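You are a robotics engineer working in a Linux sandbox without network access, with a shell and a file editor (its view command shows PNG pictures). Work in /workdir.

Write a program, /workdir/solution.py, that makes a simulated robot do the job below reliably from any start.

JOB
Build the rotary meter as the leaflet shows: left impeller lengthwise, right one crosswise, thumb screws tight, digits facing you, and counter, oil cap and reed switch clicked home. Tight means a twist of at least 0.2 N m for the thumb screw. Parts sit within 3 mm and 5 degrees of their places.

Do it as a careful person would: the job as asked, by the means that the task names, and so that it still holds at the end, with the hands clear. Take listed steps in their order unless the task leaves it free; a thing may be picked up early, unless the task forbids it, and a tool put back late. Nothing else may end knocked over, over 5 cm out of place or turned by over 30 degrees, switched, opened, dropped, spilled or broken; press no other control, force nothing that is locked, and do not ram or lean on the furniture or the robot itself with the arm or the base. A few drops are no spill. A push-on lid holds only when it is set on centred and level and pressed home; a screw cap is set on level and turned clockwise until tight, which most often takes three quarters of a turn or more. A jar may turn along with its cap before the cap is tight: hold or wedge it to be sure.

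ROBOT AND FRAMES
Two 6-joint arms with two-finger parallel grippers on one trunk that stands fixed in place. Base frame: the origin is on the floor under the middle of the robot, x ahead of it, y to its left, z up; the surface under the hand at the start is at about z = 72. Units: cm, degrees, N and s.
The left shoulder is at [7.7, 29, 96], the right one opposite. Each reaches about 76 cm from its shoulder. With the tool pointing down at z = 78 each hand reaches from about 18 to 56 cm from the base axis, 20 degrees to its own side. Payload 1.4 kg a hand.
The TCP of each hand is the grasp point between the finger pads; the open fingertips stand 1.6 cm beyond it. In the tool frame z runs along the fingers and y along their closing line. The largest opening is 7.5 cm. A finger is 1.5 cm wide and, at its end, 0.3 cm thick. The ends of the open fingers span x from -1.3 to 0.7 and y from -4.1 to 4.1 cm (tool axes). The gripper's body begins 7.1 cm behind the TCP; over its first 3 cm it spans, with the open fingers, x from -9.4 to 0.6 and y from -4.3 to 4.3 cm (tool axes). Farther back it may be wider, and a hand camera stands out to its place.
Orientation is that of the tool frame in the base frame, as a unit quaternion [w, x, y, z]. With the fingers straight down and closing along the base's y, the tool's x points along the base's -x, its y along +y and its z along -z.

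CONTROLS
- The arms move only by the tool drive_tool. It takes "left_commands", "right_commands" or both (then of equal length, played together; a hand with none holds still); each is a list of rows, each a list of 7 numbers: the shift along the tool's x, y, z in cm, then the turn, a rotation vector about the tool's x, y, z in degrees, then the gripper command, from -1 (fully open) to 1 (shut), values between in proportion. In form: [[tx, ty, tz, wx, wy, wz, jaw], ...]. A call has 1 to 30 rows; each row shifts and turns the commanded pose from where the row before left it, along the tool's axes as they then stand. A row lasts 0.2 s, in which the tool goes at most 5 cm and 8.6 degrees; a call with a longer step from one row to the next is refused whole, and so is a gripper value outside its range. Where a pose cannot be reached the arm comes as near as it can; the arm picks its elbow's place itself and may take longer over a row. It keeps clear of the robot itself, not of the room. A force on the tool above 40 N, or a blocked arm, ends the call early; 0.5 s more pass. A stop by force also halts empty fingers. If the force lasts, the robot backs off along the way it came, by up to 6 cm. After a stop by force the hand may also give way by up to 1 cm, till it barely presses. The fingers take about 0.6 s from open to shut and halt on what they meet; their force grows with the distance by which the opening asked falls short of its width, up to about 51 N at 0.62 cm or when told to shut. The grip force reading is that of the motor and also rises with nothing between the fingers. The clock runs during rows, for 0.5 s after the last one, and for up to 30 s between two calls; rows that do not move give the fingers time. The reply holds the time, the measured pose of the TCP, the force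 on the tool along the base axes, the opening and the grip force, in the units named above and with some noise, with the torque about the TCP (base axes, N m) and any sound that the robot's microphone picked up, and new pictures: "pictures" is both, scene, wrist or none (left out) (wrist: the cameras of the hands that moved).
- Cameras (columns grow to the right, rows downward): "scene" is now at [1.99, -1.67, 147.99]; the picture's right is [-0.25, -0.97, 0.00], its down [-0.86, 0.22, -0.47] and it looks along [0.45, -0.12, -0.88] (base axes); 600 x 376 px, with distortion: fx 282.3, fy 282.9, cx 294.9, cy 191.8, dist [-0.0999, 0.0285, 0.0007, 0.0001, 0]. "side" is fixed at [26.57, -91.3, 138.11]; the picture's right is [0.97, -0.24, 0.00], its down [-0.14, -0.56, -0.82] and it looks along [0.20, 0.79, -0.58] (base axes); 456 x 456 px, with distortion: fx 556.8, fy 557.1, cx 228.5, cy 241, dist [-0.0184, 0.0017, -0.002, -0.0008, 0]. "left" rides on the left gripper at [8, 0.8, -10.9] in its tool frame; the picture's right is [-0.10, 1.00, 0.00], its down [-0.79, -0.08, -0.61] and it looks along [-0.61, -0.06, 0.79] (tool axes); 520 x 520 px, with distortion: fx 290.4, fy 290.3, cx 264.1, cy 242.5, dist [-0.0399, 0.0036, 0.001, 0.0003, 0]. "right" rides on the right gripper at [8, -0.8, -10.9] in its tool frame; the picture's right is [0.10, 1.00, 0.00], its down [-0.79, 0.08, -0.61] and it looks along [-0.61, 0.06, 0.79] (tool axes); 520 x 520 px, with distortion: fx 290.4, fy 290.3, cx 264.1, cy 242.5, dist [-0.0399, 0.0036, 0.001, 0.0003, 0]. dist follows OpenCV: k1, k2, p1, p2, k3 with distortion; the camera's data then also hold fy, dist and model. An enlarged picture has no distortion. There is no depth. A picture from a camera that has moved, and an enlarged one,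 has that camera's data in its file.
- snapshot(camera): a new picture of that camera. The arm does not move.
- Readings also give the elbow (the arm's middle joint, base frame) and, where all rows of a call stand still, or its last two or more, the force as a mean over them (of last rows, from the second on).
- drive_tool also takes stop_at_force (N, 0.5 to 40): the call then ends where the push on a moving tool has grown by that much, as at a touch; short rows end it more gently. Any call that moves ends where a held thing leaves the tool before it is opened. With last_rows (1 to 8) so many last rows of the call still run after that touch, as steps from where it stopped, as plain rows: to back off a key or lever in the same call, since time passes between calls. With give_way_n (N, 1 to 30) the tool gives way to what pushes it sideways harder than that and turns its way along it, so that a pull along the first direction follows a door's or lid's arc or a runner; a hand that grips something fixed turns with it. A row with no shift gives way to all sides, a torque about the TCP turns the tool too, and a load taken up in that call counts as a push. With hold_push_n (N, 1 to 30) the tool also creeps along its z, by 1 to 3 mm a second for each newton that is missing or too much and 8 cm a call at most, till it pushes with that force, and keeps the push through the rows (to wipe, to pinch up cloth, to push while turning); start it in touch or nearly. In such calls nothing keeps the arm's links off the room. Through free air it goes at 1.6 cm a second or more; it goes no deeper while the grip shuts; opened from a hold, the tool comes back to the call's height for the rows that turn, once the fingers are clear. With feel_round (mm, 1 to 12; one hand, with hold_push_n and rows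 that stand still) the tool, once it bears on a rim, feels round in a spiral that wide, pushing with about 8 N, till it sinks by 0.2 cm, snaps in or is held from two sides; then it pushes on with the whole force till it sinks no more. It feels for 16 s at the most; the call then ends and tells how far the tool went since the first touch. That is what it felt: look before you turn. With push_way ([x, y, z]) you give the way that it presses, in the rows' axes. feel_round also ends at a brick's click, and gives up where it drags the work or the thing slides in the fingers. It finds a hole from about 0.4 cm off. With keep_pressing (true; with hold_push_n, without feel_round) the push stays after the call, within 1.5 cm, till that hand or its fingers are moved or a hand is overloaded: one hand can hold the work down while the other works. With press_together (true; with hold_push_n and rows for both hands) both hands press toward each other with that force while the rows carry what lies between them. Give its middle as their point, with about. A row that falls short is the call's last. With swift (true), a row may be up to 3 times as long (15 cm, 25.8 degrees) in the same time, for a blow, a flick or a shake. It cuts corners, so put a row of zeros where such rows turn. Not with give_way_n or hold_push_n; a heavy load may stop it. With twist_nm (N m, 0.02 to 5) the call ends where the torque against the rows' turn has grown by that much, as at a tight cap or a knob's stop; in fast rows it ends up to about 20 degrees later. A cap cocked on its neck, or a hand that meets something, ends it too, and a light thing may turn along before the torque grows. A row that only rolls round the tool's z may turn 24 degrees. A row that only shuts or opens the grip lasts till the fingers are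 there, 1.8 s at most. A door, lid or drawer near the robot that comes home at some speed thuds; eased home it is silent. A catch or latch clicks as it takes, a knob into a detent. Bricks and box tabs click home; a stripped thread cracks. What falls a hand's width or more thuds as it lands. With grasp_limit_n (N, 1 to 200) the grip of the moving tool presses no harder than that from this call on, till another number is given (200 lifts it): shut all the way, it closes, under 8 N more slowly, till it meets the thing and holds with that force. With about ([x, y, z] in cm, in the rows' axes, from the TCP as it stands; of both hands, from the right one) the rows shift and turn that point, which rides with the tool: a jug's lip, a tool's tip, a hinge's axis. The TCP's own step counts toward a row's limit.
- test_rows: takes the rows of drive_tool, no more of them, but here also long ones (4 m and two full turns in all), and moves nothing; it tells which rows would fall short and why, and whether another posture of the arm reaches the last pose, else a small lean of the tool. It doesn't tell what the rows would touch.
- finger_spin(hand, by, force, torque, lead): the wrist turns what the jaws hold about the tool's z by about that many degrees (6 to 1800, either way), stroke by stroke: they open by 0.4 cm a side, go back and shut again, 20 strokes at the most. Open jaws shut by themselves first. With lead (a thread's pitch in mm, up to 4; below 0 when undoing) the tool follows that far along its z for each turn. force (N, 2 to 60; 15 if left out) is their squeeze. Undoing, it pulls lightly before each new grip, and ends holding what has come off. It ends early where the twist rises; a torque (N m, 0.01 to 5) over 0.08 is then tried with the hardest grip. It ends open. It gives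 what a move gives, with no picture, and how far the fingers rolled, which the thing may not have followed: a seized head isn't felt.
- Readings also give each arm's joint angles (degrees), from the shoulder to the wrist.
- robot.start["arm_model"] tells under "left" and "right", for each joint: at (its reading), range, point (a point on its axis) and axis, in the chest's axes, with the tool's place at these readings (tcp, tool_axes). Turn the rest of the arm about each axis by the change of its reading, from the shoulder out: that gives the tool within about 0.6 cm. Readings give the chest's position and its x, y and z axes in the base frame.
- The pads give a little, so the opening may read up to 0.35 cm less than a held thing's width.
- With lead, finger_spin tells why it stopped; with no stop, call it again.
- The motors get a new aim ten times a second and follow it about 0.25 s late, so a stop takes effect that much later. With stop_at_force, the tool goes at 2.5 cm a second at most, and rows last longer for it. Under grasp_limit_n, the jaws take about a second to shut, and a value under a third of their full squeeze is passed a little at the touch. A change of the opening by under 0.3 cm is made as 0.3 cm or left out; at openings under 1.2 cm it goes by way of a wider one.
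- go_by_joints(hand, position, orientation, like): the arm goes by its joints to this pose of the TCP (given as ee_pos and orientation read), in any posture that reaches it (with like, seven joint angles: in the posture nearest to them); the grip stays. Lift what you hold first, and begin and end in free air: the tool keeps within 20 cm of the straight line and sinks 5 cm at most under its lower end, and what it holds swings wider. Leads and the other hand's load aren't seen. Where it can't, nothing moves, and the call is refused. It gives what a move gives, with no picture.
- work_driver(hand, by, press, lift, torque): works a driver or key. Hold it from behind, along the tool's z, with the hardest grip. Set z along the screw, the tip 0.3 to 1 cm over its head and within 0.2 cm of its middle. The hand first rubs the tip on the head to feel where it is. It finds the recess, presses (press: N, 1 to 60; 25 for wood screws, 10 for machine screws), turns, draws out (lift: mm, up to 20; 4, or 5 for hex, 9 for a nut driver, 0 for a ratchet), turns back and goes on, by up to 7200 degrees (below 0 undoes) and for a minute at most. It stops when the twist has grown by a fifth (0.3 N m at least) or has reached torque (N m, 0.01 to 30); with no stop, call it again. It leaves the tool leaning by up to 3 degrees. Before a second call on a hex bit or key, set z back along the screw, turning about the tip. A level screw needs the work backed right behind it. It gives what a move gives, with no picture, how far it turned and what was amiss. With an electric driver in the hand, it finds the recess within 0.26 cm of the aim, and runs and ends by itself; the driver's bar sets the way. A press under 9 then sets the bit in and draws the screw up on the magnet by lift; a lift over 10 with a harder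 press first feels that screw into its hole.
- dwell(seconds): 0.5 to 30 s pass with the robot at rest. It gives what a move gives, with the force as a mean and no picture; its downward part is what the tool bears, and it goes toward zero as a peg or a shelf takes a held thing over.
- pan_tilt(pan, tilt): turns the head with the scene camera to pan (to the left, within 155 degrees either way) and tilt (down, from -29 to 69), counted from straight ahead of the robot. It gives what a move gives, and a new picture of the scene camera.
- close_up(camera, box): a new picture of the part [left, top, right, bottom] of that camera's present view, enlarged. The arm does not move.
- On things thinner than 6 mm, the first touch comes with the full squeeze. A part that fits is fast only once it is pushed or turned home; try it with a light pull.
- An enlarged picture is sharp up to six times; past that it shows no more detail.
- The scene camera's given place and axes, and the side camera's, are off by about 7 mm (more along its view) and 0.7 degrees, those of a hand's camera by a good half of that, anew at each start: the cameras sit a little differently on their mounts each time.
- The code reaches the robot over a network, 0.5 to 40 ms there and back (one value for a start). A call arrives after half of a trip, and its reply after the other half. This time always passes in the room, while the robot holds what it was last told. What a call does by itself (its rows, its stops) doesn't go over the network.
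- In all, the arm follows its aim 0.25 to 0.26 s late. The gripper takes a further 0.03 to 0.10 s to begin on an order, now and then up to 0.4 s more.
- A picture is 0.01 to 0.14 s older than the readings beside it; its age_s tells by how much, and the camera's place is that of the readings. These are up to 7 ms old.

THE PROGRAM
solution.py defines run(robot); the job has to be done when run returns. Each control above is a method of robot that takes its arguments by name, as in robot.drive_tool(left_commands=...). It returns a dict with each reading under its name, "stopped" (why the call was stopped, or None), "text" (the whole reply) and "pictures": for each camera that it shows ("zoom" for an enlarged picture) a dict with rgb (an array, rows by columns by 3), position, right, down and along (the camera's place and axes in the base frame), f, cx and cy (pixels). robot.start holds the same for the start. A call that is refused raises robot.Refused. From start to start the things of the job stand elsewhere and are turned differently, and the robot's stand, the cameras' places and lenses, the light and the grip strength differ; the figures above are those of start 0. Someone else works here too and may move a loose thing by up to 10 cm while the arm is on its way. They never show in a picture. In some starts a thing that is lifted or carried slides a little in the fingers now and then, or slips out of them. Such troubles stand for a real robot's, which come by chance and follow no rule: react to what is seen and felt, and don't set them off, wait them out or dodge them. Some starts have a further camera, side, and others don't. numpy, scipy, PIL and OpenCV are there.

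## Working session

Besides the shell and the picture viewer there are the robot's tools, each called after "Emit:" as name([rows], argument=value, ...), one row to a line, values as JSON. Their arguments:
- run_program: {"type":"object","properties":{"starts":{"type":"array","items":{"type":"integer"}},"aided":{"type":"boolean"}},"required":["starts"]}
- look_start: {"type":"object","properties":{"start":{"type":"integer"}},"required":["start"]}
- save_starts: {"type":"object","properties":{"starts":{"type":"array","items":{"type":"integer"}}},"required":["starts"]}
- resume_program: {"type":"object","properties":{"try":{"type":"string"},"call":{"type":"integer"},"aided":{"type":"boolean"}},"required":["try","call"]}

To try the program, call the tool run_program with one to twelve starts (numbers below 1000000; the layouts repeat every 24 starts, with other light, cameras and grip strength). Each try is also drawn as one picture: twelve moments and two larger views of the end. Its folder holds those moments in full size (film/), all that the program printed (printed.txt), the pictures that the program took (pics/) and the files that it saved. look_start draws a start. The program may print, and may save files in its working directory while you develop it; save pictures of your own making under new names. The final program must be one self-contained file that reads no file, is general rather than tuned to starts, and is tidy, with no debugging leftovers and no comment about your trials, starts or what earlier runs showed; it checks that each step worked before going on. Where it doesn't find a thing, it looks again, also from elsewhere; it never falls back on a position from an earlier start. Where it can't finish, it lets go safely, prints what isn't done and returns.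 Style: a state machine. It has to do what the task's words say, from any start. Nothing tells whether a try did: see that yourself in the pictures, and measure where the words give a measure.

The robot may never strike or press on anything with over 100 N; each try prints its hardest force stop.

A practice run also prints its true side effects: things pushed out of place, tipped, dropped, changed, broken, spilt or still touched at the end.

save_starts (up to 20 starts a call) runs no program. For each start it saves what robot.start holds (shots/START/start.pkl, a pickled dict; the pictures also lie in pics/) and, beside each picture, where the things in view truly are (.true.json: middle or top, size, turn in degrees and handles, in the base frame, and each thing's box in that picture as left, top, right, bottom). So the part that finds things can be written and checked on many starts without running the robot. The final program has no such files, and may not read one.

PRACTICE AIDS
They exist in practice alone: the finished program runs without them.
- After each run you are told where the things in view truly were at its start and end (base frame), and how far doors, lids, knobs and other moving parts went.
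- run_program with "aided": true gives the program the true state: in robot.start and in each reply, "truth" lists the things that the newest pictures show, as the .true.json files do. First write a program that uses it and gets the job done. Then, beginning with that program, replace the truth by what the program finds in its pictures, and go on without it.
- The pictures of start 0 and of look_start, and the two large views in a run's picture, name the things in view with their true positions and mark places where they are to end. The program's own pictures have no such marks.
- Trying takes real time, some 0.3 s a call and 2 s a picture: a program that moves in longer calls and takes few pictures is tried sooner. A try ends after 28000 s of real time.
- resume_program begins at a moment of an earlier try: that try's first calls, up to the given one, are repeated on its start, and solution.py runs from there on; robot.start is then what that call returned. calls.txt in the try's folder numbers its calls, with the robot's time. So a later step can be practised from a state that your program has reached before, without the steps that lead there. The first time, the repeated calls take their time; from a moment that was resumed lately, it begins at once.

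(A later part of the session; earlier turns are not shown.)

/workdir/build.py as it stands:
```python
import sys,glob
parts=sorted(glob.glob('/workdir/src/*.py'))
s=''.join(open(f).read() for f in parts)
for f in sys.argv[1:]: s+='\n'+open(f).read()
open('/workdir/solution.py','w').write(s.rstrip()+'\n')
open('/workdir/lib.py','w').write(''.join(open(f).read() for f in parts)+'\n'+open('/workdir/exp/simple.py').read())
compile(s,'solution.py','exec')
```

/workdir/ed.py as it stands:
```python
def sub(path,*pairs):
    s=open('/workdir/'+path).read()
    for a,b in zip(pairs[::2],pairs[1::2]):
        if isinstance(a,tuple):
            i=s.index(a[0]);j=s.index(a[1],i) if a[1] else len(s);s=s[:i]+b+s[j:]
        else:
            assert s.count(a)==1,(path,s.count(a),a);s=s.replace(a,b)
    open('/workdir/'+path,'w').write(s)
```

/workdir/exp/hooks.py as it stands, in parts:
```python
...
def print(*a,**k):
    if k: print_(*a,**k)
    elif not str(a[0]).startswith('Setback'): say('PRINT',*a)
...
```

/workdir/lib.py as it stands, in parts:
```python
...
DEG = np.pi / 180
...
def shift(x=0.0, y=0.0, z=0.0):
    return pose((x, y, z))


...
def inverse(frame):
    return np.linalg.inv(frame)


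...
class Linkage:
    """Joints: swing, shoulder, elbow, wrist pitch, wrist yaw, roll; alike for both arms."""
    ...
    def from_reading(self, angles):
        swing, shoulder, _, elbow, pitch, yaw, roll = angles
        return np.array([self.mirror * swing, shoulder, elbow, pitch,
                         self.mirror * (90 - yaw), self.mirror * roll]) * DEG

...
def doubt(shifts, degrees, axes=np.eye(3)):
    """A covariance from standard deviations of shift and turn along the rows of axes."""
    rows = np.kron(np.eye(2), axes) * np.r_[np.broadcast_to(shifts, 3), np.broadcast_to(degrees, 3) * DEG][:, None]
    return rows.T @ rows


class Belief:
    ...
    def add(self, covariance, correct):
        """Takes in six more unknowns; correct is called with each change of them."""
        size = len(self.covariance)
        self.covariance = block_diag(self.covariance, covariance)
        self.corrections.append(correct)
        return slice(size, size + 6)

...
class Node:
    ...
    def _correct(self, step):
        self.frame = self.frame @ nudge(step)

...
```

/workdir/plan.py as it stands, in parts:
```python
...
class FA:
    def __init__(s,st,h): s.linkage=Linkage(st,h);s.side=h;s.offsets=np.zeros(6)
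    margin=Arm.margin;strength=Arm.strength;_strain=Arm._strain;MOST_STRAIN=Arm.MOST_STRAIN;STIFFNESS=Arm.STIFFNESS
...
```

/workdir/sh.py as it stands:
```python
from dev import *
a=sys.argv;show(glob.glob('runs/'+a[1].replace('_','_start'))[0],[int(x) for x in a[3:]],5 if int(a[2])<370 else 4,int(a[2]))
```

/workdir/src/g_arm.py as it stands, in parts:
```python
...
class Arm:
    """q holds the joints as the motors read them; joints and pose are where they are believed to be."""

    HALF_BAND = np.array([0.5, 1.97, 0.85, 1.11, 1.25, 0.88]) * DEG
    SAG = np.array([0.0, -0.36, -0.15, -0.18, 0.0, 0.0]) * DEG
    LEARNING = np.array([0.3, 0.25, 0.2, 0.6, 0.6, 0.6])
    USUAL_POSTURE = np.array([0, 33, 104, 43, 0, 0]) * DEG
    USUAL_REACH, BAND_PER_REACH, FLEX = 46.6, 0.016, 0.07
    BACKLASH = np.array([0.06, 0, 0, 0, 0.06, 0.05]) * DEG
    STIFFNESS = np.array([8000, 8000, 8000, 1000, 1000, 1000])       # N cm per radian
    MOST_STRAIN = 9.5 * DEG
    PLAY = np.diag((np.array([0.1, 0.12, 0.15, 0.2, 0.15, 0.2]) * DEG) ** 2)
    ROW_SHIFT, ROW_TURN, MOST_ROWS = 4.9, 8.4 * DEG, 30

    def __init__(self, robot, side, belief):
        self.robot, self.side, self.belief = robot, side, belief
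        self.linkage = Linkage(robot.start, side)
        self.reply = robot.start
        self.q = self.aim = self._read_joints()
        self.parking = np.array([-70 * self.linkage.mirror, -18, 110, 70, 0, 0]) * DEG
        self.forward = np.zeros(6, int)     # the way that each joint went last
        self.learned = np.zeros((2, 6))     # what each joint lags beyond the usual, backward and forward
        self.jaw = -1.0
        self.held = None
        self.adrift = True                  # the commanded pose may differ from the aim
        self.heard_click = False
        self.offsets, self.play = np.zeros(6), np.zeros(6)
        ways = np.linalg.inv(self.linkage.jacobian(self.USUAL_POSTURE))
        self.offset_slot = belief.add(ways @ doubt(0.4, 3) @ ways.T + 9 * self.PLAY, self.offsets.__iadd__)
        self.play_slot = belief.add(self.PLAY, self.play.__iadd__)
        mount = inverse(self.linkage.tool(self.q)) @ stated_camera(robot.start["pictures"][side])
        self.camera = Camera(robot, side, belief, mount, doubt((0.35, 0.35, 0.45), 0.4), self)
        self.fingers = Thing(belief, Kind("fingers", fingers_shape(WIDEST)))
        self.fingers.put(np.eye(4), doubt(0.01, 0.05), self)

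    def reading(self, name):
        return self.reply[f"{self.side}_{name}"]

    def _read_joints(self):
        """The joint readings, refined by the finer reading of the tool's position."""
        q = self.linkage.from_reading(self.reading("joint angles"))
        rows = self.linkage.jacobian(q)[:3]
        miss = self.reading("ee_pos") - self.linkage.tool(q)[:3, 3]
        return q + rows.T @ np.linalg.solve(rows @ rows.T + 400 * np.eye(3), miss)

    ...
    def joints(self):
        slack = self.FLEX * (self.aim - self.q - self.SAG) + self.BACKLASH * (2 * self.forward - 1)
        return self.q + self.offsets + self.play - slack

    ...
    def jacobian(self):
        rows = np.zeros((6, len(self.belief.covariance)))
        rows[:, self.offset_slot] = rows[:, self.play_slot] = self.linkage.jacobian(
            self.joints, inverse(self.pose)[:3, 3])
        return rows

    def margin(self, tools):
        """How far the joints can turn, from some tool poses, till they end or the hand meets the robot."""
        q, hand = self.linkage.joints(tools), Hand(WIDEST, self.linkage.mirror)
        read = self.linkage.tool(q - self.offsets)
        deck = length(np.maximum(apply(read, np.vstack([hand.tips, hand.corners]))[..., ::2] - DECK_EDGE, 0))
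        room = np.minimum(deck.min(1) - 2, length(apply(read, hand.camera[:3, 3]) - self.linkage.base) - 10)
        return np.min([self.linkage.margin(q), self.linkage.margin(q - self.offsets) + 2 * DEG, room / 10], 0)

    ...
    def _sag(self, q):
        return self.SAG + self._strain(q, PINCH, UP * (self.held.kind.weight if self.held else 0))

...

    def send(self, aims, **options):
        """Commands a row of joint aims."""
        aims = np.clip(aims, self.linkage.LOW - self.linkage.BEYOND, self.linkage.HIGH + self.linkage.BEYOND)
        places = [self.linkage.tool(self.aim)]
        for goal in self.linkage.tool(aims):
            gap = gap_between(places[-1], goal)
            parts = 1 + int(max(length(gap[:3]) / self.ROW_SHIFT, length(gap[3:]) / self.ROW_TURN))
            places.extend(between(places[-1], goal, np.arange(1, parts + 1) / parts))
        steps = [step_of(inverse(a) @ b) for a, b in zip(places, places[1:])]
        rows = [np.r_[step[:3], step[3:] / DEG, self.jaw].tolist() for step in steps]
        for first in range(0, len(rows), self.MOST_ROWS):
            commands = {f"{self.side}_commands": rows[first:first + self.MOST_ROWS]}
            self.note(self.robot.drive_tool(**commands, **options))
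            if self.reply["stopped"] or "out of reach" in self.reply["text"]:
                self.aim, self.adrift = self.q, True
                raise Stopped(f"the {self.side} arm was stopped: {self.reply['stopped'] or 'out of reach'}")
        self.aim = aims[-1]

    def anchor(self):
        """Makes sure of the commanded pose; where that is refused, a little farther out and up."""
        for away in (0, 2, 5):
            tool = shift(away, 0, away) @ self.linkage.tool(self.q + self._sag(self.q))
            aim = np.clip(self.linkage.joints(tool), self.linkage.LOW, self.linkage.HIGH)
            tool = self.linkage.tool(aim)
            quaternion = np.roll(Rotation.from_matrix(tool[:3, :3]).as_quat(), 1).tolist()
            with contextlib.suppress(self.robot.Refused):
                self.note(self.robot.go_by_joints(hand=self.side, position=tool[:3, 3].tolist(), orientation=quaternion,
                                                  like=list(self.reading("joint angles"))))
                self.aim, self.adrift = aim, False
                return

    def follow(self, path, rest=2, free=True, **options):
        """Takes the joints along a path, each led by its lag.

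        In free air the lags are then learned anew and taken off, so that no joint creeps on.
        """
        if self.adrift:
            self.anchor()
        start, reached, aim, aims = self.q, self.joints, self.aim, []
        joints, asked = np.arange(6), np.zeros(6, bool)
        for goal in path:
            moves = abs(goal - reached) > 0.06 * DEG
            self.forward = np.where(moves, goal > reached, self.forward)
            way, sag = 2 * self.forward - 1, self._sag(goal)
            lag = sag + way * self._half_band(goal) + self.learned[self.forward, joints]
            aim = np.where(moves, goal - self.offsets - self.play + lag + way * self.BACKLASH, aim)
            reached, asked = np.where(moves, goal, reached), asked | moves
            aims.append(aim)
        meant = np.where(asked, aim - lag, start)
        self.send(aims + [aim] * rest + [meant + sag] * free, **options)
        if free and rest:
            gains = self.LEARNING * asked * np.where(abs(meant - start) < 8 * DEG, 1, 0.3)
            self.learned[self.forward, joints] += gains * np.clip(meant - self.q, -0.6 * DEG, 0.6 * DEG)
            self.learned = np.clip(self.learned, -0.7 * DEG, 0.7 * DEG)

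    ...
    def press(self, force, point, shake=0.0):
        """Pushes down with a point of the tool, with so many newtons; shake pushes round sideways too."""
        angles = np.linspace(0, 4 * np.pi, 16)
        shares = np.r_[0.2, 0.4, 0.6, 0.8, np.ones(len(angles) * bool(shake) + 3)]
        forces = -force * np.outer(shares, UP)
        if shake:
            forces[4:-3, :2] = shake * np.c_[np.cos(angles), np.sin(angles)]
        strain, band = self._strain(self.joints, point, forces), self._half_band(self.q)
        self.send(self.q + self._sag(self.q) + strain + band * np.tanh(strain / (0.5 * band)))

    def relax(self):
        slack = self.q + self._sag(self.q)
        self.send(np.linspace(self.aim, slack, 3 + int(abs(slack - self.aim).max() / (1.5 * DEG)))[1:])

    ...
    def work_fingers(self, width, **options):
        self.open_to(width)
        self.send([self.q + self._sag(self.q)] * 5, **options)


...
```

```bash
cd /workdir && cp -r src /tmp/src_before_armmodel && cat > /tmp/e.py <<'EOF'
from ed import sub
sub('src/g_arm.py',
'''    """q holds the joints as the motors read them; joints and pose are where they are believed to be."""
''','''    """q holds the joints as the motors read them; joints and pose are where they are believed to be.

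    Each joint is off by an unknown angle, and the whole arm by as much as makes the tool's place right in its usual posture.
    """
''',
'''    USUAL_REACH, BAND''','''    OFFSETS = np.diag((np.array([0.6, 0.7, 0.8, 3, 2.7, 2.7]) * DEG) ** 2)
    USUAL_REACH, BAND''',
'''        self.linkage = Linkage(robot.start, side)
        self.reply = robot.start
        self.q = self.aim = self._read_joints()
''','''        self.linkage, self.nominal = Linkage(robot.start, side), Linkage(robot.start, side)
        self.reply = robot.start
        self.q = self.aim = self.resting = self._read_joints()
''',
'''        ways = np.linalg.inv(self.linkage.jacobian(self.USUAL_POSTURE))
        self.offset_slot = belief.add(ways @ doubt(0.4, 3) @ ways.T + 9 * self.PLAY, self.offsets.__iadd__)
''','''        self.offset_slot = belief.add(self.OFFSETS, self._correct)
''',
'''    def reading(self, name):''','''    def _correct(self, change):
        self.offsets += change
        read, true = self.nominal.tool([self.USUAL_POSTURE, self.USUAL_POSTURE + self.offsets])[:, :3, 3]
        self.linkage.base = self.nominal.base + read - true

    def reading(self, name):''',
'''        q = self.linkage.from_reading(self.reading("joint angles"))
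        rows = self.linkage.jacobian(q)[:3]
        miss = self.reading("ee_pos") - self.linkage.tool(q)[:3, 3]
''','''        q = self.nominal.from_reading(self.reading("joint angles"))
        rows = self.nominal.jacobian(q)[:3]
        miss = self.reading("ee_pos") - self.nominal.tool(q)[:3, 3]
''',
'''            self.joints, inverse(self.pose)[:3, 3])
''','''            self.joints, inverse(self.pose)[:3, 3])
        rows[:3, self.offset_slot] -= self.nominal.jacobian(self.USUAL_POSTURE + self.offsets)[:3]
''',
'read = self.linkage.tool(q - self.offsets)','read = self.nominal.tool(q - self.offsets)',
'hand.camera[:3, 3]) - self.linkage.base) - 10','hand.camera[:3, 3]) - self.nominal.base) - 10',
('    def send(self, aims','        aims = np.clip(aims'),'''    def send(self, aims, strained=False, **options):
        """Commands a row of joint aims. The joints that it leaves strained will rest where they get to."""
''',
'''                self.aim, self.adrift = self.q, True
''','''                self.aim, self.resting, self.adrift = self.q, self.q, True
''',
'''        self.aim = aims[-1]
''','''        self.aim, self.resting = aims[-1], np.where(strained, self.q, self.resting)
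''',
('            tool = shift(away, 0, away)','            quaternion'),'''            tool = shift(away, 0, away) @ self.nominal.tool(self.q + self._sag(self.q))
            aim = np.clip(self.nominal.joints(tool), self.nominal.LOW, self.nominal.HIGH)
            tool = self.nominal.tool(aim)
''',
'self.aim, self.adrift = aim, False','self.aim, self.resting, self.adrift = aim, aim - self._sag(aim), False',
('        meant = np.where(asked','            self.learned = np.clip'),'''        meant = self.resting = np.where(asked, aim - lag, self.resting)
        self.send(aims + [aim] * rest + [meant + sag] * free, asked & (not free), **options)
        if free and rest:
            gains = self.LEARNING * asked * np.where(abs(meant - start) < 8 * DEG, 1, 0.3)
            self.learned[self.forward, joints] += gains * np.clip(meant - self.q, -0.6 * DEG, 0.6 * DEG)
''',
'np.tanh(strain / (0.5 * band)))','np.tanh(strain / (0.5 * band)), strained=True)',
'slack = self.q + self._sag(self.q)','slack = self.resting + self._sag(self.q)',
'self.send([self.q + self._sag(self.q)] * 5, **options)','self.send([self.resting + self._sag(self.q)] * 5, **options)')
EOF
PYTHONPATH=/workdir python3 /tmp/e.py; cat exp/hooks.py exp/ck.py ckl.py; grep -n "def show" -A32 dev.py
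```

```text
import pickle,time,traceback
OUT=open('out.txt','w',buffering=1);FITS=open('fits.pkl','wb')
np.set_printoptions(precision=2,suppress=True,linewidth=220)
class G_: robot=None;scene=None;B=None;truth={}
def say(*a): print(re.sub(' +',' ',' '.join(map(str,a))).replace('[ ','['),file=OUT)
U_=np.array([1,1,1,DEG,DEG,DEG])
def wrapm(cls,name):
    def deco(f):
        old=getattr(cls,name);setattr(cls,name,lambda self,*a,**k:f(old,self,*a,**k))
    return deco
@wrapm(Scene,'__init__')
def _(old,s,robot): G_.scene=s;old(s,robot)
@wrapm(Scene,'_fit')
def _(old,s,cam,pic,t,prior):
    f=old(s,cam,pic,t,prior);G_.fits.append(f);return f
@wrapm(Scene,'match')
def _(old,s,cam,pic,t,slack=None):
    G_.fits=[];P=t.pose;C=cam.pose;view=inverse(C)
    scr=[(o.kind.name,view@o.pose,o.parent.width if o.kind.name=='fingers' else 0) for o in s.things(t,s.leaflet,s.neighbours)+[a.fingers for a in s.arms if a.fingers is not t] if length(o.middle-t.middle)<20]
    ok=old(s,cam,pic,t,slack);F=G_.fits;f=F[-1] if F[-1].match>s.LEAST_MATCH and F[-1].merit>F[0].merit+.06 else F[0]
    say('\t#%d %s %s m%.2f n%d s%.1f'%(G_.robot.n,cam.name[0],t.kind.name.split()[-1],f.match,f.count,f.surprise),gap_between(P,C@f.frame)/U_,'WIDE(%.2f)'%F[0].match if f is not F[0] else '','' if ok else 'REJ')
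    pickle.dump(dict(n=G_.robot.n,cam=cam.name,name=t.kind.name,exp=f.expected,frame=f.frame,prior=np.linalg.inv(f.stiffness),match=f.match,scr=scr,w=t.parent.width if isinstance(t.parent,Arm) else None),FITS);FITS.flush()
    return ok
def truth_of(t):
    s=G_.scene;c=[x for x in G_.robot.last.get('truth',[]) if x['name']==t.kind.name]
    mine=apply(inverse(s.meter.pose),t.middle)
    if not c or G_.B is None: return 'belief %s'%mine
    x=min(c,key=lambda x:length(apply(inverse(G_.B),x['centre'])-mine))
    return 'TRUE %s foot %.1f yaw %d tilt %d belief %s yaw %.0f tilt %.0f'%(apply(inverse(G_.B),x['centre']).round(1),x['foot_top_z'][0]-72,wrap(x['yaw']-yaw_of(G_.B)/DEG,360),x['tilt'],mine,yaw_of(inverse(s.meter.pose)@t.pose)/DEG,tilt_of(t.pose)/DEG)
@wrapm(Scene,'_take_in')
def _(old,s,cam,kind,find):
    m=s.missing(kind);old(s,cam,kind,find)
    if m and m[0].found: say('FOUND',kind.name,'%.1f'%find.score,truth_of(m[0]))
@wrapm(Scene,'survey')
def _(old,s):
    old(s);say('MISSING',[p.kind.name for p in s.parts if not p.found],'leaflet',s.leaflet.found)
    pickle.dump((s.meter.pose,[(t.kind.name,inverse(s.meter.pose)@t.pose) for t in s.things()]),open('lay%d.pkl'%G_.robot.n,'wb'))
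def begin(robot):
    G_.robot=robot=Log(robot);robot.last=robot.start
    try: G_.B=body_from_truth(robot.start['truth'])
    except Exception: pass
    return robot
def stamp(a=None):
    r=G_.robot.last;return '#%d t%.0f'%(G_.robot.n,G_.t)
G_.t=0
@wrapm(Arm,'note')
def _(old,a,reply):
    old(a,reply);G_.t=reply['t'];extra=[l for l in reply['text'].split('\n') if not l.startswith(('left_','right_','left joints','right joints','t:','chest','head p'))]
    if extra: say('\tTEXT',stamp(),extra)
@wrapm(Arm,'press')
def _(old,a,force,point,shake=0.):
    p=apply(a.pose,point);old(a,force,point,shake);say('\tpress',force,shake,stamp(),apply(a.pose,point)-p,'F',a.reading('ft_force'))
@wrapm(Descent,'trim')
def _(old,d,level,tol,tries):
    e=d._miss(d.dipped(level),level);n=G_.robot.n;r=old(d,level,tol,tries)
    say('\ttrim %.1f'%level,'x%d'%(G_.robot.n-n),e[:2],d._miss(d.dipped(level),level)/U_,'h%.2f'%d.height);return r
@wrapm(Descent,'square')
def _(old,d,h,level,deg):
    n=G_.robot.n;old(d,h,level,deg)
    if G_.robot.n>n: say('\tsquare x%d'%(G_.robot.n-n),d._miss(d.plumb(level))[3:]/DEG)
@wrapm(Handling,'__init__')
def _(old,t,scene,p):
    old(t,scene,p);k=p.arm.linkage
    say('PLAN',p.part.kind.name,'->',p.place.name,p.arm.side,'c%.1f w%.2f'%(p.cost,p.grip.width),'skew%.0f'%(p.skew/DEG) if p.skew else '','pinch',apply(p.grasp,PINCH),'rel%.0f'%(np.arctan2(-p.grasp[2,0],-p.grasp[2,2])/DEG),(k.joints(p.part.pose@p.grasp)/DEG).round(),(k.joints(t.seat@p.grasp)/DEG).round())
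@wrapm(Job,'_set_back')
def _(old,j,reason,state,w=1): say('SETBACK',stamp(),reason);return old(j,reason,state,w)
@wrapm(Tightening,'_turn')
def _(old,t,h):
    r=old(t,h);say('\tstroke',stamp(),'%.0f h%.2f'%(t.sweep/DEG,h),r,t.arm.width,t.arm.reading('grasp_force'),t.arm.reading('ft_force'),truth_of(t.part).split('bel')[0]);return r
def hook_state(name):
    @wrapm(Job,name)
    def _(old,j):
        c=time.process_time();say(name.upper(),stamp());r=old(j);t=j.work
        if name in('lift',): say('\tin hand',step_of(t.part.frame@t.plan.grasp)/U_,'w',t.arm.width,truth_of(t.part))
        if name in('insert','press','check'): say('\t=',t.place.name,gap_between(t.seat,t.part.pose)/U_,truth_of(t.part))
        if time.process_time()-c>8: say('\tcpu %.0f'%(time.process_time()-c))
        return r
for st_ in State:
    if st_ is not State.DONE: hook_state(st_.name.lower())
print_=print
def print(*a,**k):
    if k: print_(*a,**k)
    elif not str(a[0]).startswith('Setback'): say('PRINT',*a)
def run(robot):
    robot=begin(robot)
    try: Job(robot).run();say('END',stamp(),'cpu %.0f'%time.process_time())
    except Exception: say(traceback.format_exc())
import os
def _ids(robot):
    d={'robot':robot}
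    for k,v in globals().items():
        if isinstance(v,(Kind,Rest)) or (isinstance(v,type) and v.__module__==Kind.__module__): d[k]=v
        if isinstance(v,Kind): d[k+'.shape']=v.shape
    for p in LEAFLET_STEPS: d['step '+p.name]=p
    return d
def ck_save(job,state,path):
    back={id(v):k for k,v in _ids(job.robot).items()}
    class P(pickle.Pickler):
        def persistent_id(s,o): return back.get(id(o)) or ('fingers' if isinstance(o,Shape) else None)
    with open(path,'wb') as f: P(f).dump((job,state,G_.B))
def ck_load(robot,path):
    d=_ids(robot);d['fingers']=fingers_shape(4.)
    class U(pickle.Unpickler):
        def persistent_load(s,k): return d[k]
    job,state,G_.B=U(open(path,'rb')).load();G_.scene=job.scene
    for a in job.scene.arms: a.fingers.shape=fingers_shape(a.width);a.reply={k:v for k,v in a.reply.items() if k!='pictures'}
    return job,state
def ck_state(name):
    @wrapm(Job,name)
    def _(old,j):
        os.makedirs('ck',exist_ok=True);ck_save(j,name,'ck/%d_%s.pkl'%(G_.robot.n,name));return old(j)
for st_ in ('choose','insert','tighten','grasp'): ck_state(st_)
# from ckl import *; m,job=ckload('019_9','178_choose')  (run's own code, or src=path)
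import sys,glob,os,types,pickle
sys.path.insert(0,'/workdir')
def ckload(run,name,src=None):
    d=os.path.abspath(glob.glob('/workdir/runs/'+run.replace('_','_start'))[0]);os.makedirs('/tmp/ckw',exist_ok=True);os.chdir('/tmp/ckw')
    m=types.ModuleType('sol');sys.modules['sol']=m;exec(open(src or d+'/solution.py').read(),m.__dict__)
    class R: n=0;last={}
    m.G_.robot=R();job,st=m.ck_load(R(),glob.glob(d+'/ck/'+name+'*')[0]);os.chdir('/workdir');return m,job
100:def show(d,ns,cols=4,size=None):
101-    F=fits(d);ims=[]
102-    for n in ns:
103-        p=pic(zoomfiles(d)[n]);im=np.ascontiguousarray(p.rgb[...,::-1].astype(np.uint8))
104-        for k,f in enumerate([f for f in F if f['n']==n]): overlay(p,fingers_shape(f['w']) if f['name']=='fingers' else KIND[f['name']].shape,f['frame'],screens_of(f),im,[(255,0,255),(0,255,0),(0,0,255),(255,255,0)][k%4])
105-        if im.shape[0]==im.shape[1]: im=np.ascontiguousarray(im[::-1,::-1])
106-        cv2.putText(im,str(n),(5,22),0,.7,(0,0,255),2);ims.append(im)
107-    mont(ims,'/tmp/m.png',min(cols,len(ims)),size)
108-@functools.cache
109-def surveyed(s):
110-    p=survey(s);f=Fit(p,BODY.shape,inverse(stated_camera(p.data))@p.B,doubt(1,(.4,.4,1)));p.T=f.frame;p.m=f.match;return p
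111-def tpose(t,k):
112-    return pose(t['centre'])@turn('z',t['yaw']*DEG)@shift(z=-k.shape.middle[2])
```

```bash
cd /workdir && python3 build.py && sed -i 's/s.linkage=Linkage(st,h);/s.linkage=s.nominal=Linkage(st,h);/' plan.py && d=$(ls -d runs/028_start85*) && grep -n "screw" $d/out.txt | cut -c1-150 | sed -n 1,60p
```

```text
17:FOUND thumb screw 7.9 TRUE [-16.3 1.6 4.6] foot 0.3 yaw 0 tilt 3 belief [-16.3 1.76 4.55] yaw 0 tilt 3
18:FOUND thumb screw 6.0 TRUE [-30.7 3.6 0.8] foot -1.1 yaw -162 tilt 83 belief [-30.77 3.54 0.61] yaw -162 tilt 79
426:FOUND thumb screw 7.0 TRUE [-30.7 3.6 0.8] foot -1.1 yaw -162 tilt 83 belief [-30.93 3.09 0.65] yaw -160 tilt 81
427:PLAN thumb screw -> left thumb screw right c0.3 w2.40 pinch [0. 0. 7.65] rel20 [37. 50. 71. 41. -10. 37.] [26. 30. 93. 38. 8. -22.]
430:	#416 r screw m0.75 n223 s1.1 [-0.25 0.11 -0.08 0.46 1.16 2.21] 
433:	#419 r screw m0.77 n238 s2.9 [-0.24 0.19 -0.05 -0.05 0.5 -0.56] 
435:	#423 r screw m0.77 n238 s1.0 [-0.07 0.04 -0.01 -0.04 0.17 -0.54] 
438:	#427 r screw m0.76 n254 s0.9 [-0.12 0.1 0.01 0.76 0.34 -0.26] 
441:	#429 r screw m0.70 n256 s0.6 [-0.01 -0.02 0.03 0.12 -0.11 -0.01] 
444:	#432 r screw m0.68 n256 s0.6 [-0.02 -0.04 0.03 0.02 -0.02 -0.28] 
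447:	#435 r screw m0.69 n256 s0.5 [-0.01 -0.02 0.02 -0. -0.04 0.13] 
450:	= left thumb screw [-0.18 -0.07 0.49 -1.01 1.07 -0.15] TRUE [-5.4 -0.4 10.3] foot 6.1 yaw 49 tilt 1 belief [-5.41 -0.56 10.16] yaw 50 tilt 1
452:	= left thumb screw [-0.13 -0.01 0.54 -0.83 1.07 -0.16] TRUE [-5.4 -0.4 10.3] foot 6.1 yaw 49 tilt 1 belief [-5.46 -0.51 10.22] yaw 50 tilt 1
456:	#443 r screw m0.70 n132 s0.6 [0.03 0.02 0.05 0.38 0.11 -0.22] 
457:	= left thumb screw [0.02 0.01 0.06 0.37 0.11 -0.22] TRUE [-5.3 -0.4 9.7] foot 5.6 yaw 51 tilt 0 belief [-5.4 -0.43 9.72] yaw 50 tilt 1
459:PLAN thumb screw -> right thumb screw left c4.8 w2.40 pinch [0. 0. 7.65] rel75 [-10. 72. 46. 62. -11. -27.] [-60. 52. 91. -36. 28. -8.]
461:	#447 l screw m0.65 n285 s0.9 [0.02 -0.12 0.23 -0.6 2.06 -1.16] 
464:	#450 l screw m0.62 n283 s1.9 [0.11 -0.15 -0.09 -0.03 0.23 -0.08] 
466:	#452 l screw m0.74 n283 s2.7 [-0.1 0.52 -0.16 -0.2 0.86 -2.85] WIDE(0.37) 
468:	#458 l screw m0.68 n230 s2.0 [0.35 -0.01 0.16 -0.06 -0.41 -4.19] WIDE(0.30) 
470:	#463 l screw m0.66 n239 s0.4 [-0.03 -0.01 -0.04 0.06 0.08 -0.02] 
473:	#467 l screw m0.61 n239 s2.7 [0.22 0.09 0.31 0.29 3.04 -0.34] 
476:	#470 l screw m0.54 n239 s1.8 [-0.1 0.06 -0.04 0.21 0.61 0.07] 
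480:	#476 l screw m0.66 n239 s5.7 [-0.75 0.58 -0.99 5.31 6.92 1.22] WIDE(0.40) 
483:	#483 l screw m0.64 n233 s1.7 [-1.03 0.78 0.28 5.98 7.24 1.25] WIDE(0.48) 
486:	#488 l screw m0.64 n285 s2.5 [-0.13 0.1 0.02 0.31 0.67 -0.38] 
491:	#491 l screw m0.60 n285 s1.6 [-0.05 0.02 0.01 -0.11 0.22 -0.48] 
494:	#493 l screw m0.66 n286 s0.7 [-0.05 0.03 -0.01 0.23 0.36 0.04] 
500:PLAN thumb screw -> mat left c6.1 w2.40 pinch [0. 0. 7.65] rel110 [-14. 64. 62. 48. -4. -21.] [-51. 37. 117. 4. -17. 37.]
502:	#502 l screw m0.16 n305 s3.0 [-0.38 0.19 -0.29 -0.12 0.75 0.3 ] REJ
503:SETBACK #502 t819 the thumb screw is not where it was seen
506:FOUND thumb screw 4.8 TRUE [-31. 0.8 0.8] foot -1.1 yaw -176 tilt 83 belief [-31.33 0.27 1.57] yaw -177 tilt 96
509:PLAN thumb screw -> mat left c5.5 w2.40 pinch [0. 0. 7.65] rel100 [-17. 60. 69. 47. 2. -19.] [-54. 40. 107. 18. -10. 36.]
511:	#510 l screw m0.79 n301 s3.8 [0.25 -0.31 -1.91 0.29 -12.45 2.73] 
512:SETBACK #510 t855 the thumb screw lies a little differently
514:PLAN thumb screw -> right thumb screw left c3.7 w2.40 pinch [0. 0. 7.65] rel75 [-9. 71. 51. 62. -21. -9.] [-65. 58. 76. -20. 51. -19.]
516:	#513 l screw m0.70 n286 s1.3 [-0.05 -0.02 -0.16 0.02 0.17 -0.14] 
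518:	#515 l screw m0.61 n284 s1.2 [-0.04 0.04 0. 0. 0.35 -0.22] 
520:	#517 l screw m0.67 n284 s1.2 [-0.04 -0.08 -0.11 -0.63 0.45 -0.33] WIDE(0.60) 
522:	#519 l screw m0.67 n284 s2.2 [0.01 -0.12 -0.06 -0.47 -0.21 -0.1 ] 
525:	#525 l screw m0.71 n250 s0.9 [-0.03 -0.01 0.03 -1.05 0.49 -0.3 ] 
528:	#528 l screw m0.73 n253 s0.9 [0.08 -0. -0. -0.07 -0.58 0.49] 
532:	#532 l screw m0.75 n254 s0.9 [0.04 -0.01 0.02 -0. 0.01 0.19] 
536:	#538 l screw m0.74 n253 s0.7 [0.01 0. 0.01 0.03 0.08 0.21] 
539:	#541 l screw m0.75 n253 s0.6 [0. 0. 0.01 0.03 0.08 0.17] 
543:	= right thumb screw [-0.3 -0.1 0.85 0.27 -0.85 0.14] TRUE [5.2 -0.7 10.4] foot 6.2 yaw -180 tilt 1 belief [5.34 -0.82 10.56] yaw -170 tilt 1
545:	= right thumb screw [-0.27 -0.01 0.86 0.36 -0.85 0.23] TRUE [5.2 -0.7 10.4] foot 6.2 yaw -180 tilt 1 belief [5.25 -0.79 10.57] yaw -170 tilt 1
549:	#550 l screw m0.68 n132 s2.3 [-0.04 -0.07 0.2 -0.85 -2.29 0.95] 
550:	= right thumb screw [-0.01 -0.06 0.2 -0.82 -2.26 0.94] TRUE [5.3 -0.6 9.9] foot 5.7 yaw -178 tilt 2 belief [5.22 -0.64 9.88] yaw -169 tilt 2
```

```bash
cd /workdir && /usr/bin/time -v ./py sv.py 028_92 028_87 028_88 2>&1 | egrep "028_|Maximum res|Error|error|line"
```

```text
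bash: line 363: /usr/bin/time: No such file or directory
```

```bash
cd /workdir && cat >> sv.py <<'EOF'
    import resource;print('peak MB',resource.getrusage(resource.RUSAGE_SELF).ru_maxrss//1024)
EOF
./py sv.py 028_92 028_87 028_88 2>&1 | tail; ./py sh.py 028_85 440 467 470 476 483
```

```text
028_92 65s 
028_87 58s 
028_88 76s 
peak MB 512
```

View /tmp/m.png

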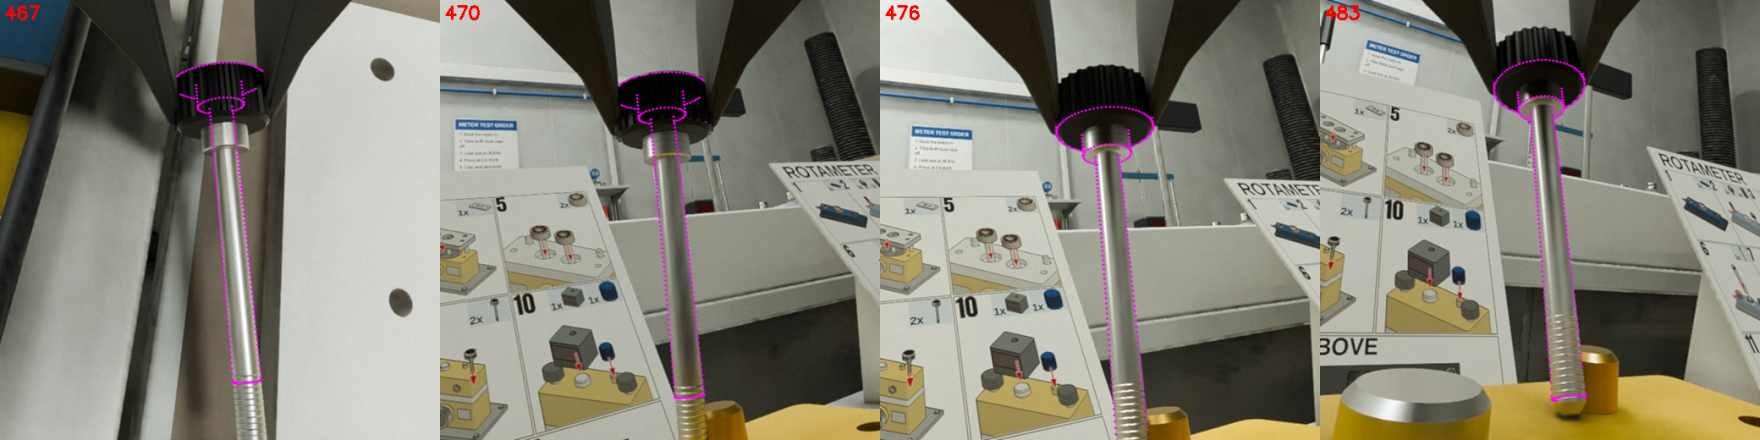

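```bash
cd /workdir && cat src/e_picture.py; ./py sv.py 028_92 | tail -2
```

```text
# ---------------------------------------------------------------------------
# Pictures, and fitting the edges of a shape to them
# ---------------------------------------------------------------------------

def stated_camera(data):
    axes = np.array([data["right"], data["down"], data["along"]]).T
    return pose(data["position"], Rotation.from_matrix(axes).as_matrix())


def stitched(tiles):
    """One large picture out of enlarged parts of the same view."""
    f = tiles[0]["f"]
    boxes = np.array([(np.array([[0, 0], np.subtract(tile["rgb"].shape[1::-1], 1)])
                       - [tile["cx"], tile["cy"]]) * f / tile["f"] for tile in tiles])
    origin = boxes[:, 0].min(0)
    size = (boxes[:, 1].max(0) - origin).astype(int)
    rgb = np.zeros((size[1], size[0], 3), np.uint8)
    for tile, box in zip(tiles, boxes):
        warp = np.c_[np.eye(2) * f / tile["f"], box[0] - origin]
        cv2.warpAffine(np.ascontiguousarray(tile["rgb"]), warp, tuple(size), rgb,
                       borderMode=cv2.BORDER_TRANSPARENT)
    return dict(tiles[0], rgb=rgb, cx=-origin[0], cy=-origin[1])


class Picture:
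    """An enlarged, and so undistorted, picture. Points are given in the camera's frame."""

    DIRECTIONS, FARTHEST_SHIFT = 12, 260
    VIVID = np.eye(3) - (1 - 3 ** -0.5) / 3     # lets a change of colour count more than one of light

    def __init__(self, data):
        self.rgb = np.asarray(data["rgb"])
        self.f = data["f"]
        self.centre = np.array([data["cx"], data["cy"]])
        self.size = np.array(self.rgb.shape[1::-1])
        self.tone = np.log(self.rgb.astype(np.float32) + 30)
        self.brightness = np.percentile(self.tone[::8, ::8], 60)
        self._smooth, self._maps = {}, {}

    def project(self, points):
        return self.centre + self.f * points[..., :2] / np.maximum(points[..., 2:], 0.1)

    def rays(self, pixels):
        return unit(np.concatenate([(pixels - self.centre) / self.f, np.ones_like(pixels[..., :1])], -1))

    def holds(self, pixels, border=2):
        return ((pixels >= border) & (pixels <= self.size - 1 - border)).all(-1)

    def outline(self, frame, points, directions):
        """Pixels of edge points of a shape at a frame, and the edges' normals in the picture."""
        pixels = self.project(apply(frame, points))
        tangent = unit(self.project(apply(frame, points + 0.01 * directions)) - pixels)
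        return pixels, tangent[..., ::-1] * [1, -1]

    def _blurred(self, grain):
        return cv2.GaussianBlur(cv2.transform(self.tone, self.VIVID), (0, 0), 0.7 * grain)

    def smooth(self, grain):
        if grain not in self._smooth:
            self._smooth[grain] = self._blurred(grain)
        return self._smooth[grain]

    def _slope_products(self, grain):
        tone = self._blurred(grain)[::grain, ::grain]
        slopes = [cv2.Sobel(tone, cv2.CV_32F, *order, scale=1 / 8) for order in ((1, 0), (0, 1))]
        return [np.einsum("ijk,ijk->ij", *pair) for pair in itertools.combinations_with_replacement(slopes, 2)]

    def edge_maps(self, grain):
        """For each direction of the normal, how much every grain-th pixel looks like such an edge (0 to 100)."""
        if grain not in self._maps:
            xx, xy, yy = self._slope_products(grain)
            peak = (xx + yy) / 2 + np.hypot((xx - yy) / 2, xy) + 1e-12
            ridge = 100 * np.sqrt(peak) / (np.sqrt(cv2.dilate(peak, np.ones((3, 3), np.uint8))) + 0.025)
            angles = np.linspace(0, np.pi, self.DIRECTIONS, endpoint=False, dtype=np.float32)
            shares = ((c * c * xx + 2 * c * s * xy + s * s * yy) / peak for c, s in zip(np.cos(angles), np.sin(angles)))
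            self._maps[grain] = np.array([(share * share * share * ridge).astype(np.uint8) for share in shares])
        return self._maps[grain]

    def direction_bins(self, normals):
        angles = np.arctan2(normals[..., 1], normals[..., 0])
        return np.round(angles * self.DIRECTIONS / np.pi).astype(int) % self.DIRECTIONS

    def shares(self, normals):
        """Weights for the points of an outline, by which its long straight parts don't outvote the rest."""
        bins = self.direction_bins(normals)
        counts = np.bincount(bins, minlength=self.DIRECTIONS)
        weights = (np.roll(counts, 1) + counts + np.roll(counts, -1))[bins] ** -0.5
        return weights / weights.sum()

    def best_shifts(self, pixels, normals, reach, grain, count):
        """The shifts of an outline, within reach pixels, that put it best onto edges, and their scores."""
        span = int(min(reach, self.FARTHEST_SHIFT) / grain) + 1
        maps = self.edge_maps(grain)
        places = np.round(np.clip(pixels, -self.size / 2, 1.5 * self.size) / grain).astype(int)
        low, high = places.min(0) - span, places.max(0) + span + 1
        window = np.full((self.DIRECTIONS, *(high - low)[::-1]), 15, np.uint8)
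        (left, top), (right, bottom) = np.clip([low, high], 0, maps.shape[:0:-1])
        if left < right and top < bottom:
            window[:, top - low[1]:bottom - low[1], left - low[0]:right - low[0]] = maps[:, top:bottom, left:right]
        total = np.zeros((2 * span + 1, 2 * span + 1), np.float32)
        for (u, v), k, share in zip(places - span - low, self.direction_bins(normals), np.float32(self.shares(normals))):
            total += share * window[k, v:v + 2 * span + 1, u:u + 2 * span + 1]
        rows, columns = np.nonzero((total == cv2.dilate(total, np.ones((5, 5), np.uint8)))
                                   & (total >= 0.7 * total.max()))
        order = np.argsort(-total[rows, columns])[:count]
        return (np.c_[columns, rows][order] - span) * float(grain), total[rows, columns][order]

    def has_colour(self, colour, tones):
        """Whether tones have a colour; darkness counts from the picture's usual brightness."""
        weights, least = colour
        return (tones - self.brightness) @ weights > least

    def tinted_share(self, kind, frame, screens):
        """The least share, over a part's tints, of visible points at which the picture has their colour."""
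        least = 1.0
        for colour, points in kind.tints:
            facing = seen = apply(frame, points[~kind.shape.hides(inverse(frame)[:3, 3], points, -0.04)])
            for shape, place in screens:
                seen = seen[~shape.hides(inverse(place)[:3, 3], apply(inverse(place), seen), 0)]
            pixels = self.project(seen)
            columns, rows = pixels[self.holds(pixels)].round().astype(int).T
            least = min(least, self.has_colour(colour, self.tone[rows, columns]).sum()
                        / max(len(rows), 0.7 * len(facing), 1))
        return least

    def nearest_edges(self, pixels, normals, spread):
        """Along each normal, the way in pixels to the likeliest edge, and how clear it is (0 to 1)."""
        grain = 1 if spread < 4 else 2 if spread < 10 else 4
        steps = np.arange(-int(2.5 * spread / grain) - 3, int(2.5 * spread / grain) + 4) * grain
        tone = 0
        for aside in (-1.5, 0, 1.5):
            base = pixels + aside * grain * normals[:, ::-1] * [1, -1]
            grid = (base[:, None] + steps[:, None] * normals[:, None]).astype(np.float32)
            tone = tone + cv2.remap(self.smooth(grain), grid, None, cv2.INTER_LINEAR,
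                                    borderMode=cv2.BORDER_REPLICATE) / 3
        slope = length(tone[:, 2:] - tone[:, :-2]) / 2
        before, middle, after = slope[:, :-2], slope[:, 1:-1], slope[:, 2:]
        places = steps[2:-2] + grain * np.clip(
            0.5 * (after - before) / np.maximum(2 * middle - before - after, 1e-6), -0.5, 0.5)
        clear = np.where((middle >= before) & (middle > after), middle ** 2 / (middle ** 2 + 0.015 ** 2), 0)
        best = (clear * middle ** 0.3 * np.exp(-0.5 * (places / spread) ** 2)).argmax(1)
        rows = np.arange(len(pixels))
        return places[rows, best], clear[rows, best]

    def sensitivity(self, frame, points, normals):
        """Pixels along each normal per nudge of the shape in its own frame."""
        seen = apply(frame, points)
        pull = np.c_[normals, -(normals * seen[:, :2]).sum(1) / seen[:, 2]] * self.f / seen[:, 2:]
        pull = pull @ frame[:3, :3]
        return np.c_[pull, np.cross(points, pull)]


def screens_before(shape, frame, others):
    """Those (shape, frame) pairs that lie near the line of sight to a shape at a frame."""
    sight = unit(apply(frame, shape.middle))
    return [(other, place) for other, place in others
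            if length(np.cross(apply(place, other.middle), sight)) < shape.radius + other.radius]


class Fit:
    """The pose of a shape in a camera's frame, from an expected pose and its covariance.

    screens lists the (shape, frame) pairs that may hide it. match is the share of its visible
    edges that the picture bears out, and information what the picture tells about the pose.
    """

    FEWEST_POINTS = 14

    def __init__(self, picture, shape, expected, covariance, screens=(), spins=(0,)):
        self.picture, self.shape, self.expected, self.screens = picture, shape, expected, screens
        self.stiffness = np.linalg.inv(covariance + 1e-8 * np.eye(6))
        self.frame, self.match, self.count, self.information = expected, 0.0, 0, np.zeros((6, 6))
        self.merit = -np.inf
        self.scale = picture.f / max(length(apply(expected, shape.corners.mean(0))), 1)
        for spin in spins:
            for frame, spread in self._first_guesses(expected @ turn("z", spin), covariance):
                self._refine(frame, spread)

    @property
    def surprise(self):
        """How many standard deviations the pose lies from the expected one."""
        return self._surprise(self.frame)

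    def _surprise(self, frame):
        step = step_of(inverse(self.expected) @ frame)
        return np.sqrt(step @ self.stiffness @ step)

    def _edges(self, frame):
        points, directions = self.shape.visible_edges(inverse(frame)[:3, 3])
        seen = apply(frame, points)
        shown = self.picture.holds(self.picture.project(seen))
        seen -= 0.2 * unit(seen)
        for shape, place in self.screens:
            local = inverse(place)
            shown[shown] = ~shape.hides(local[:3, 3], apply(local, seen[shown]), 0.04)
        return points[shown], directions[shown]

    def _first_guesses(self, frame, covariance):
        """Poses to refine, found by sliding outlines over the picture, with their doubt in pixels.

        Where the pose is very doubtful, outlines are drawn for a grid of poses: along the two ways that slide
        the outline, and the two that bend it most.
        """
        picture = self.picture
        points, directions = self._edges(frame)
        if len(points) < self.FEWEST_POINTS:
            return []
        self.count = max(self.count, len(points))
        pixels, normals = picture.outline(frame, points, directions)
        slide = np.array([picture.sensitivity(frame, points, np.tile(axis, (len(points), 1))).mean(0)
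                          for axis in np.eye(2)])
        root = np.linalg.cholesky(covariance + 1e-9 * np.eye(6))
        _, slides, axes = np.linalg.svd(slide @ root)
        sliding, others = np.split(axes @ root.T, [2])
        rows = picture.sensitivity(frame, points, normals) / np.sqrt(len(points))
        _, bends, axes = np.linalg.svd(rows @ others.T, full_matrices=False)
        ways = np.vstack([sliding, axes[:2] @ others])
        strides = np.maximum(np.r_[80 / slides, 4.5 / bends[:2]], (1.7, 1.7, 1, 1))
        reach = min(3.5, 0.6 * strides[0]) * slides[0] + 3
        bending = min(length(bends), 0.8 * strides[2] * bends[0])
        grain = int(np.clip(min(0.7 * bending, np.ptp(pixels, axis=0).max() / 30), 1 + (reach > 80), 8))
        grid = [mix for mix in np.array(list(itertools.product(range(-3, 4), repeat=4))) * strides
                if mix @ mix < 3.8 ** 2]
        every = 1 + 2 * (len(grid) * len(points) > 20000)
        guesses = []
        for mix in grid:
            trial = frame @ nudge(mix @ ways)
            outline = picture.outline(trial, points[::every], directions[::every])
            guesses += [(score, trial, move) for move, score in zip(*picture.best_shifts(*outline, reach, grain, 4))]
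        gain = sliding.T @ np.linalg.inv(slide @ sliding.T)
        return [(trial @ nudge(gain @ move), np.clip(bending, 1.5 * grain, 3 * grain))
                for _, trial, move in sorted(guesses, key=lambda guess: -guess[0])[:4 + 2 * (len(grid) > 1)]]

    def _refine(self, frame, spread):
        picture = self.picture
        finest = max(0.8, 0.012 * self.scale)
        for k, blur in enumerate(np.r_[np.geomspace(max(spread, finest), finest, 8), finest, finest]):
            if k % 3 == 0:
                points, directions = self._edges(frame)
                if len(points) < self.FEWEST_POINTS:
                    return
            pixels, normals = picture.outline(frame, points, directions)
            misses, clear = picture.nearest_edges(pixels, normals, 1.3 * blur)
            rows = picture.sensitivity(frame, points, normals)
            strayed = step_of(inverse(self.expected) @ frame)
            step = np.zeros(6)
            for _ in range(3):
                weights = clear / (1 + ((misses - rows @ step) / blur) ** 2) ** 2 / blur ** 2
                information = rows.T @ (weights[:, None] * rows)
                step = np.linalg.solve(information + self.stiffness,
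                                       rows.T @ (weights * misses) - self.stiffness @ strayed)
            frame = frame @ nudge(step)
        support = clear * np.exp(-0.5 * ((misses - rows @ step) / finest) ** 2)
        match = support @ picture.shares(normals) * min(1, len(points) / (0.7 * self.count))
        merit = match - 0.004 * self._surprise(frame) ** 2
        if merit > self.merit:
            self.frame, self.match, self.merit = frame, match, merit
            self.information = information * min(1, 100 / len(points))


Find = collections.namedtuple("Find", "score frame rest")


def best_first(finds):
    return sorted(finds, key=lambda find: -find.score)


@dataclass
class Patch:
    """A level patch on which a part may rest in some ways, turned by some degrees or else by any."""

    middle: tuple
    reach: tuple
    rests: tuple = (STANDING,)
    yaws: range = None

    @property
    def corners(self):
        return self.middle + np.array(list(itertools.product((-1, 0, 1), (-1, 0, 1), (0, 1)))) * (*self.reach, 5)

    def holds(self, point, border=0.0):
        return (abs(np.subtract(point, self.middle)[:2]) <= np.add(self.reach, border)).all()

    def cells(self, size):
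        counts = np.ceil(2 * np.array(self.reach) / size)
        xs, ys = ((np.arange(count) + 0.5 - count / 2) * size for count in counts)
        return [np.add(self.middle, (x, y, 0)) for x in xs for y in ys]


class Search:
    """Looks for a kind of part all over a patch. view is the patch's frame in that of the camera."""

    CELL_ANGLE, ROUGH_GUESSES, FINE_GUESSES, FITS, LEAST_MATCH = 0.13, 2000, 150, 14, 0.42

    def __init__(self, picture, view, kind, screens=()):
        self.picture, self.view, self.kind, self.shape, self.screens = picture, view, kind, kind.shape, screens
        self.eye = inverse(view)[:3, 3]

    def finds(self, patch, allowed=bool):
        """All that looks like the part and is allowed, the best first."""
        rough = filter(allowed, best_first(self._guesses(patch))[:self.ROUGH_GUESSES])
        rough = (guess for rank, guess in enumerate(rough) if rank < 25 or self._tinted(self.view @ guess.frame) > 0.45)
        tried, found = [], []
        for _, frame, rest in best_first(map(self._sharpened, itertools.islice(rough, self.FINE_GUESSES))):
            if len(tried) < self.FITS and not any(self._alike(frame, other) for other in tried):
                tried.append(frame)
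                fit = Fit(self.picture, self.shape, self.view @ frame, rest.covariance(0.3, 4),
                          self._screens_of(self.view @ frame), self.kind.spins)
                if fit.match > self.LEAST_MATCH and self._shows_enough(fit) and self._tinted(fit.frame) > 0.6:
                    found.append(Find((fit.merit - 0.3) * np.sqrt(fit.count), inverse(self.view) @ fit.frame, rest))
        return best_first(found)

    def _alike(self, frame, other):
        gap = gap_between(frame @ pose(self.shape.middle), other @ pose(self.shape.middle))
        return length(gap[:3]) < 0.3 and length(gap[3:]) < 5 * DEG

    def _shows_enough(self, fit):
        return fit.count > 0.35 * len(self.shape.visible_edges(inverse(fit.frame)[:3, 3])[0])

    def _tinted(self, frame):
        return self.picture.tinted_share(self.kind, frame, self._screens_of(frame))

    def _screens_of(self, frame):
        return screens_before(self.shape, frame, self.screens)

    def _scale(self, point):
        """Pixels per cm at a point."""
        return self.picture.f / max(apply(self.view, point)[2], 1)

    def _grain(self, point, fineness):
        return int(np.clip(self._scale(point) * self.shape.radius / fineness, 1, 12))

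    def _guesses(self, patch):
        kind = self.kind
        size = self.CELL_ANGLE * length(self.eye - patch.middle)
        reach = min(0.65 * size, 1.3 * max(patch.reach))
        for cell, rest in itertools.product(patch.cells(size), patch.rests):
            if self._worth_a_look(cell + kind.shape.middle, reach + kind.shape.radius):
                folds = 1 if rest.lying else kind.folds
                yaws = np.array(patch.yaws or range(0, 360 // folds, 10)) * DEG if folds else kind.spins
                for frame in turn("z", yaws) @ rest.frame:
                    frame[:3, 3] += cell - apply(frame, kind.shape.middle) * [1, 1, 0]
                    yield from (guess for guess in self._slid(frame, rest, reach, self._grain(cell, 16))
                                if patch.holds(apply(guess.frame, kind.shape.middle)))

    def _sharpened(self, guess):
        middle = apply(guess.frame, self.shape.middle)
        yaws = np.array((-3.3, 0, 3.3)) * DEG if guess.rest.lying or self.kind.folds else self.kind.spins
        finer = [found for frame in pose(middle) @ turn("z", yaws) @ pose(-middle) @ guess.frame
                 for found in self._slid(frame, guess.rest, 0.12 * self.shape.radius, self._grain(middle, 34))]
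        score, frame, rest = best_first(finer)[0]
        return Find(score * min(self._tinted(self.view @ frame), 0.9), frame, rest)

    def _worth_a_look(self, point, reach):
        pixel, reach = self.picture.project(apply(self.view, point)), reach * self._scale(point)
        (left, top), (right, bottom) = np.clip([pixel - reach, pixel + reach], 0, self.picture.size).astype(int)
        if left == right or top == bottom:
            return False
        tones = cv2.blur(self.picture.tone[top:bottom, left:right], (5, 5))[::2, ::2]
        return all(self.picture.has_colour(colour, tones).any() for colour, _ in self.kind.tints)

    def _slid(self, frame, rest, reach, grain):
        """The best places, within reach, to which a frame slides on its level."""
        points, directions = self.shape.visible_edges(apply(inverse(frame), self.eye))
        every = 1 + 2 * (len(points) // 160)
        pixels, normals = self.picture.outline(self.view @ frame, points[::every], directions[::every])
        middle = apply(frame, points.mean(0))
        shifts, scores = self.picture.best_shifts(pixels, normals, reach * self._scale(middle), grain, 3)
        rays = self.picture.rays(self.picture.project(apply(self.view, middle)) + shifts) @ self.view[:3, :3]
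        places = self.eye + rays * (middle[2] - self.eye[2]) / np.minimum(rays[:, 2:], -1e-3)
        return [Find(score, pose(place - middle) @ frame, rest) for score, place in zip(scores, places)]


028_92 65s 
peak MB 272
```

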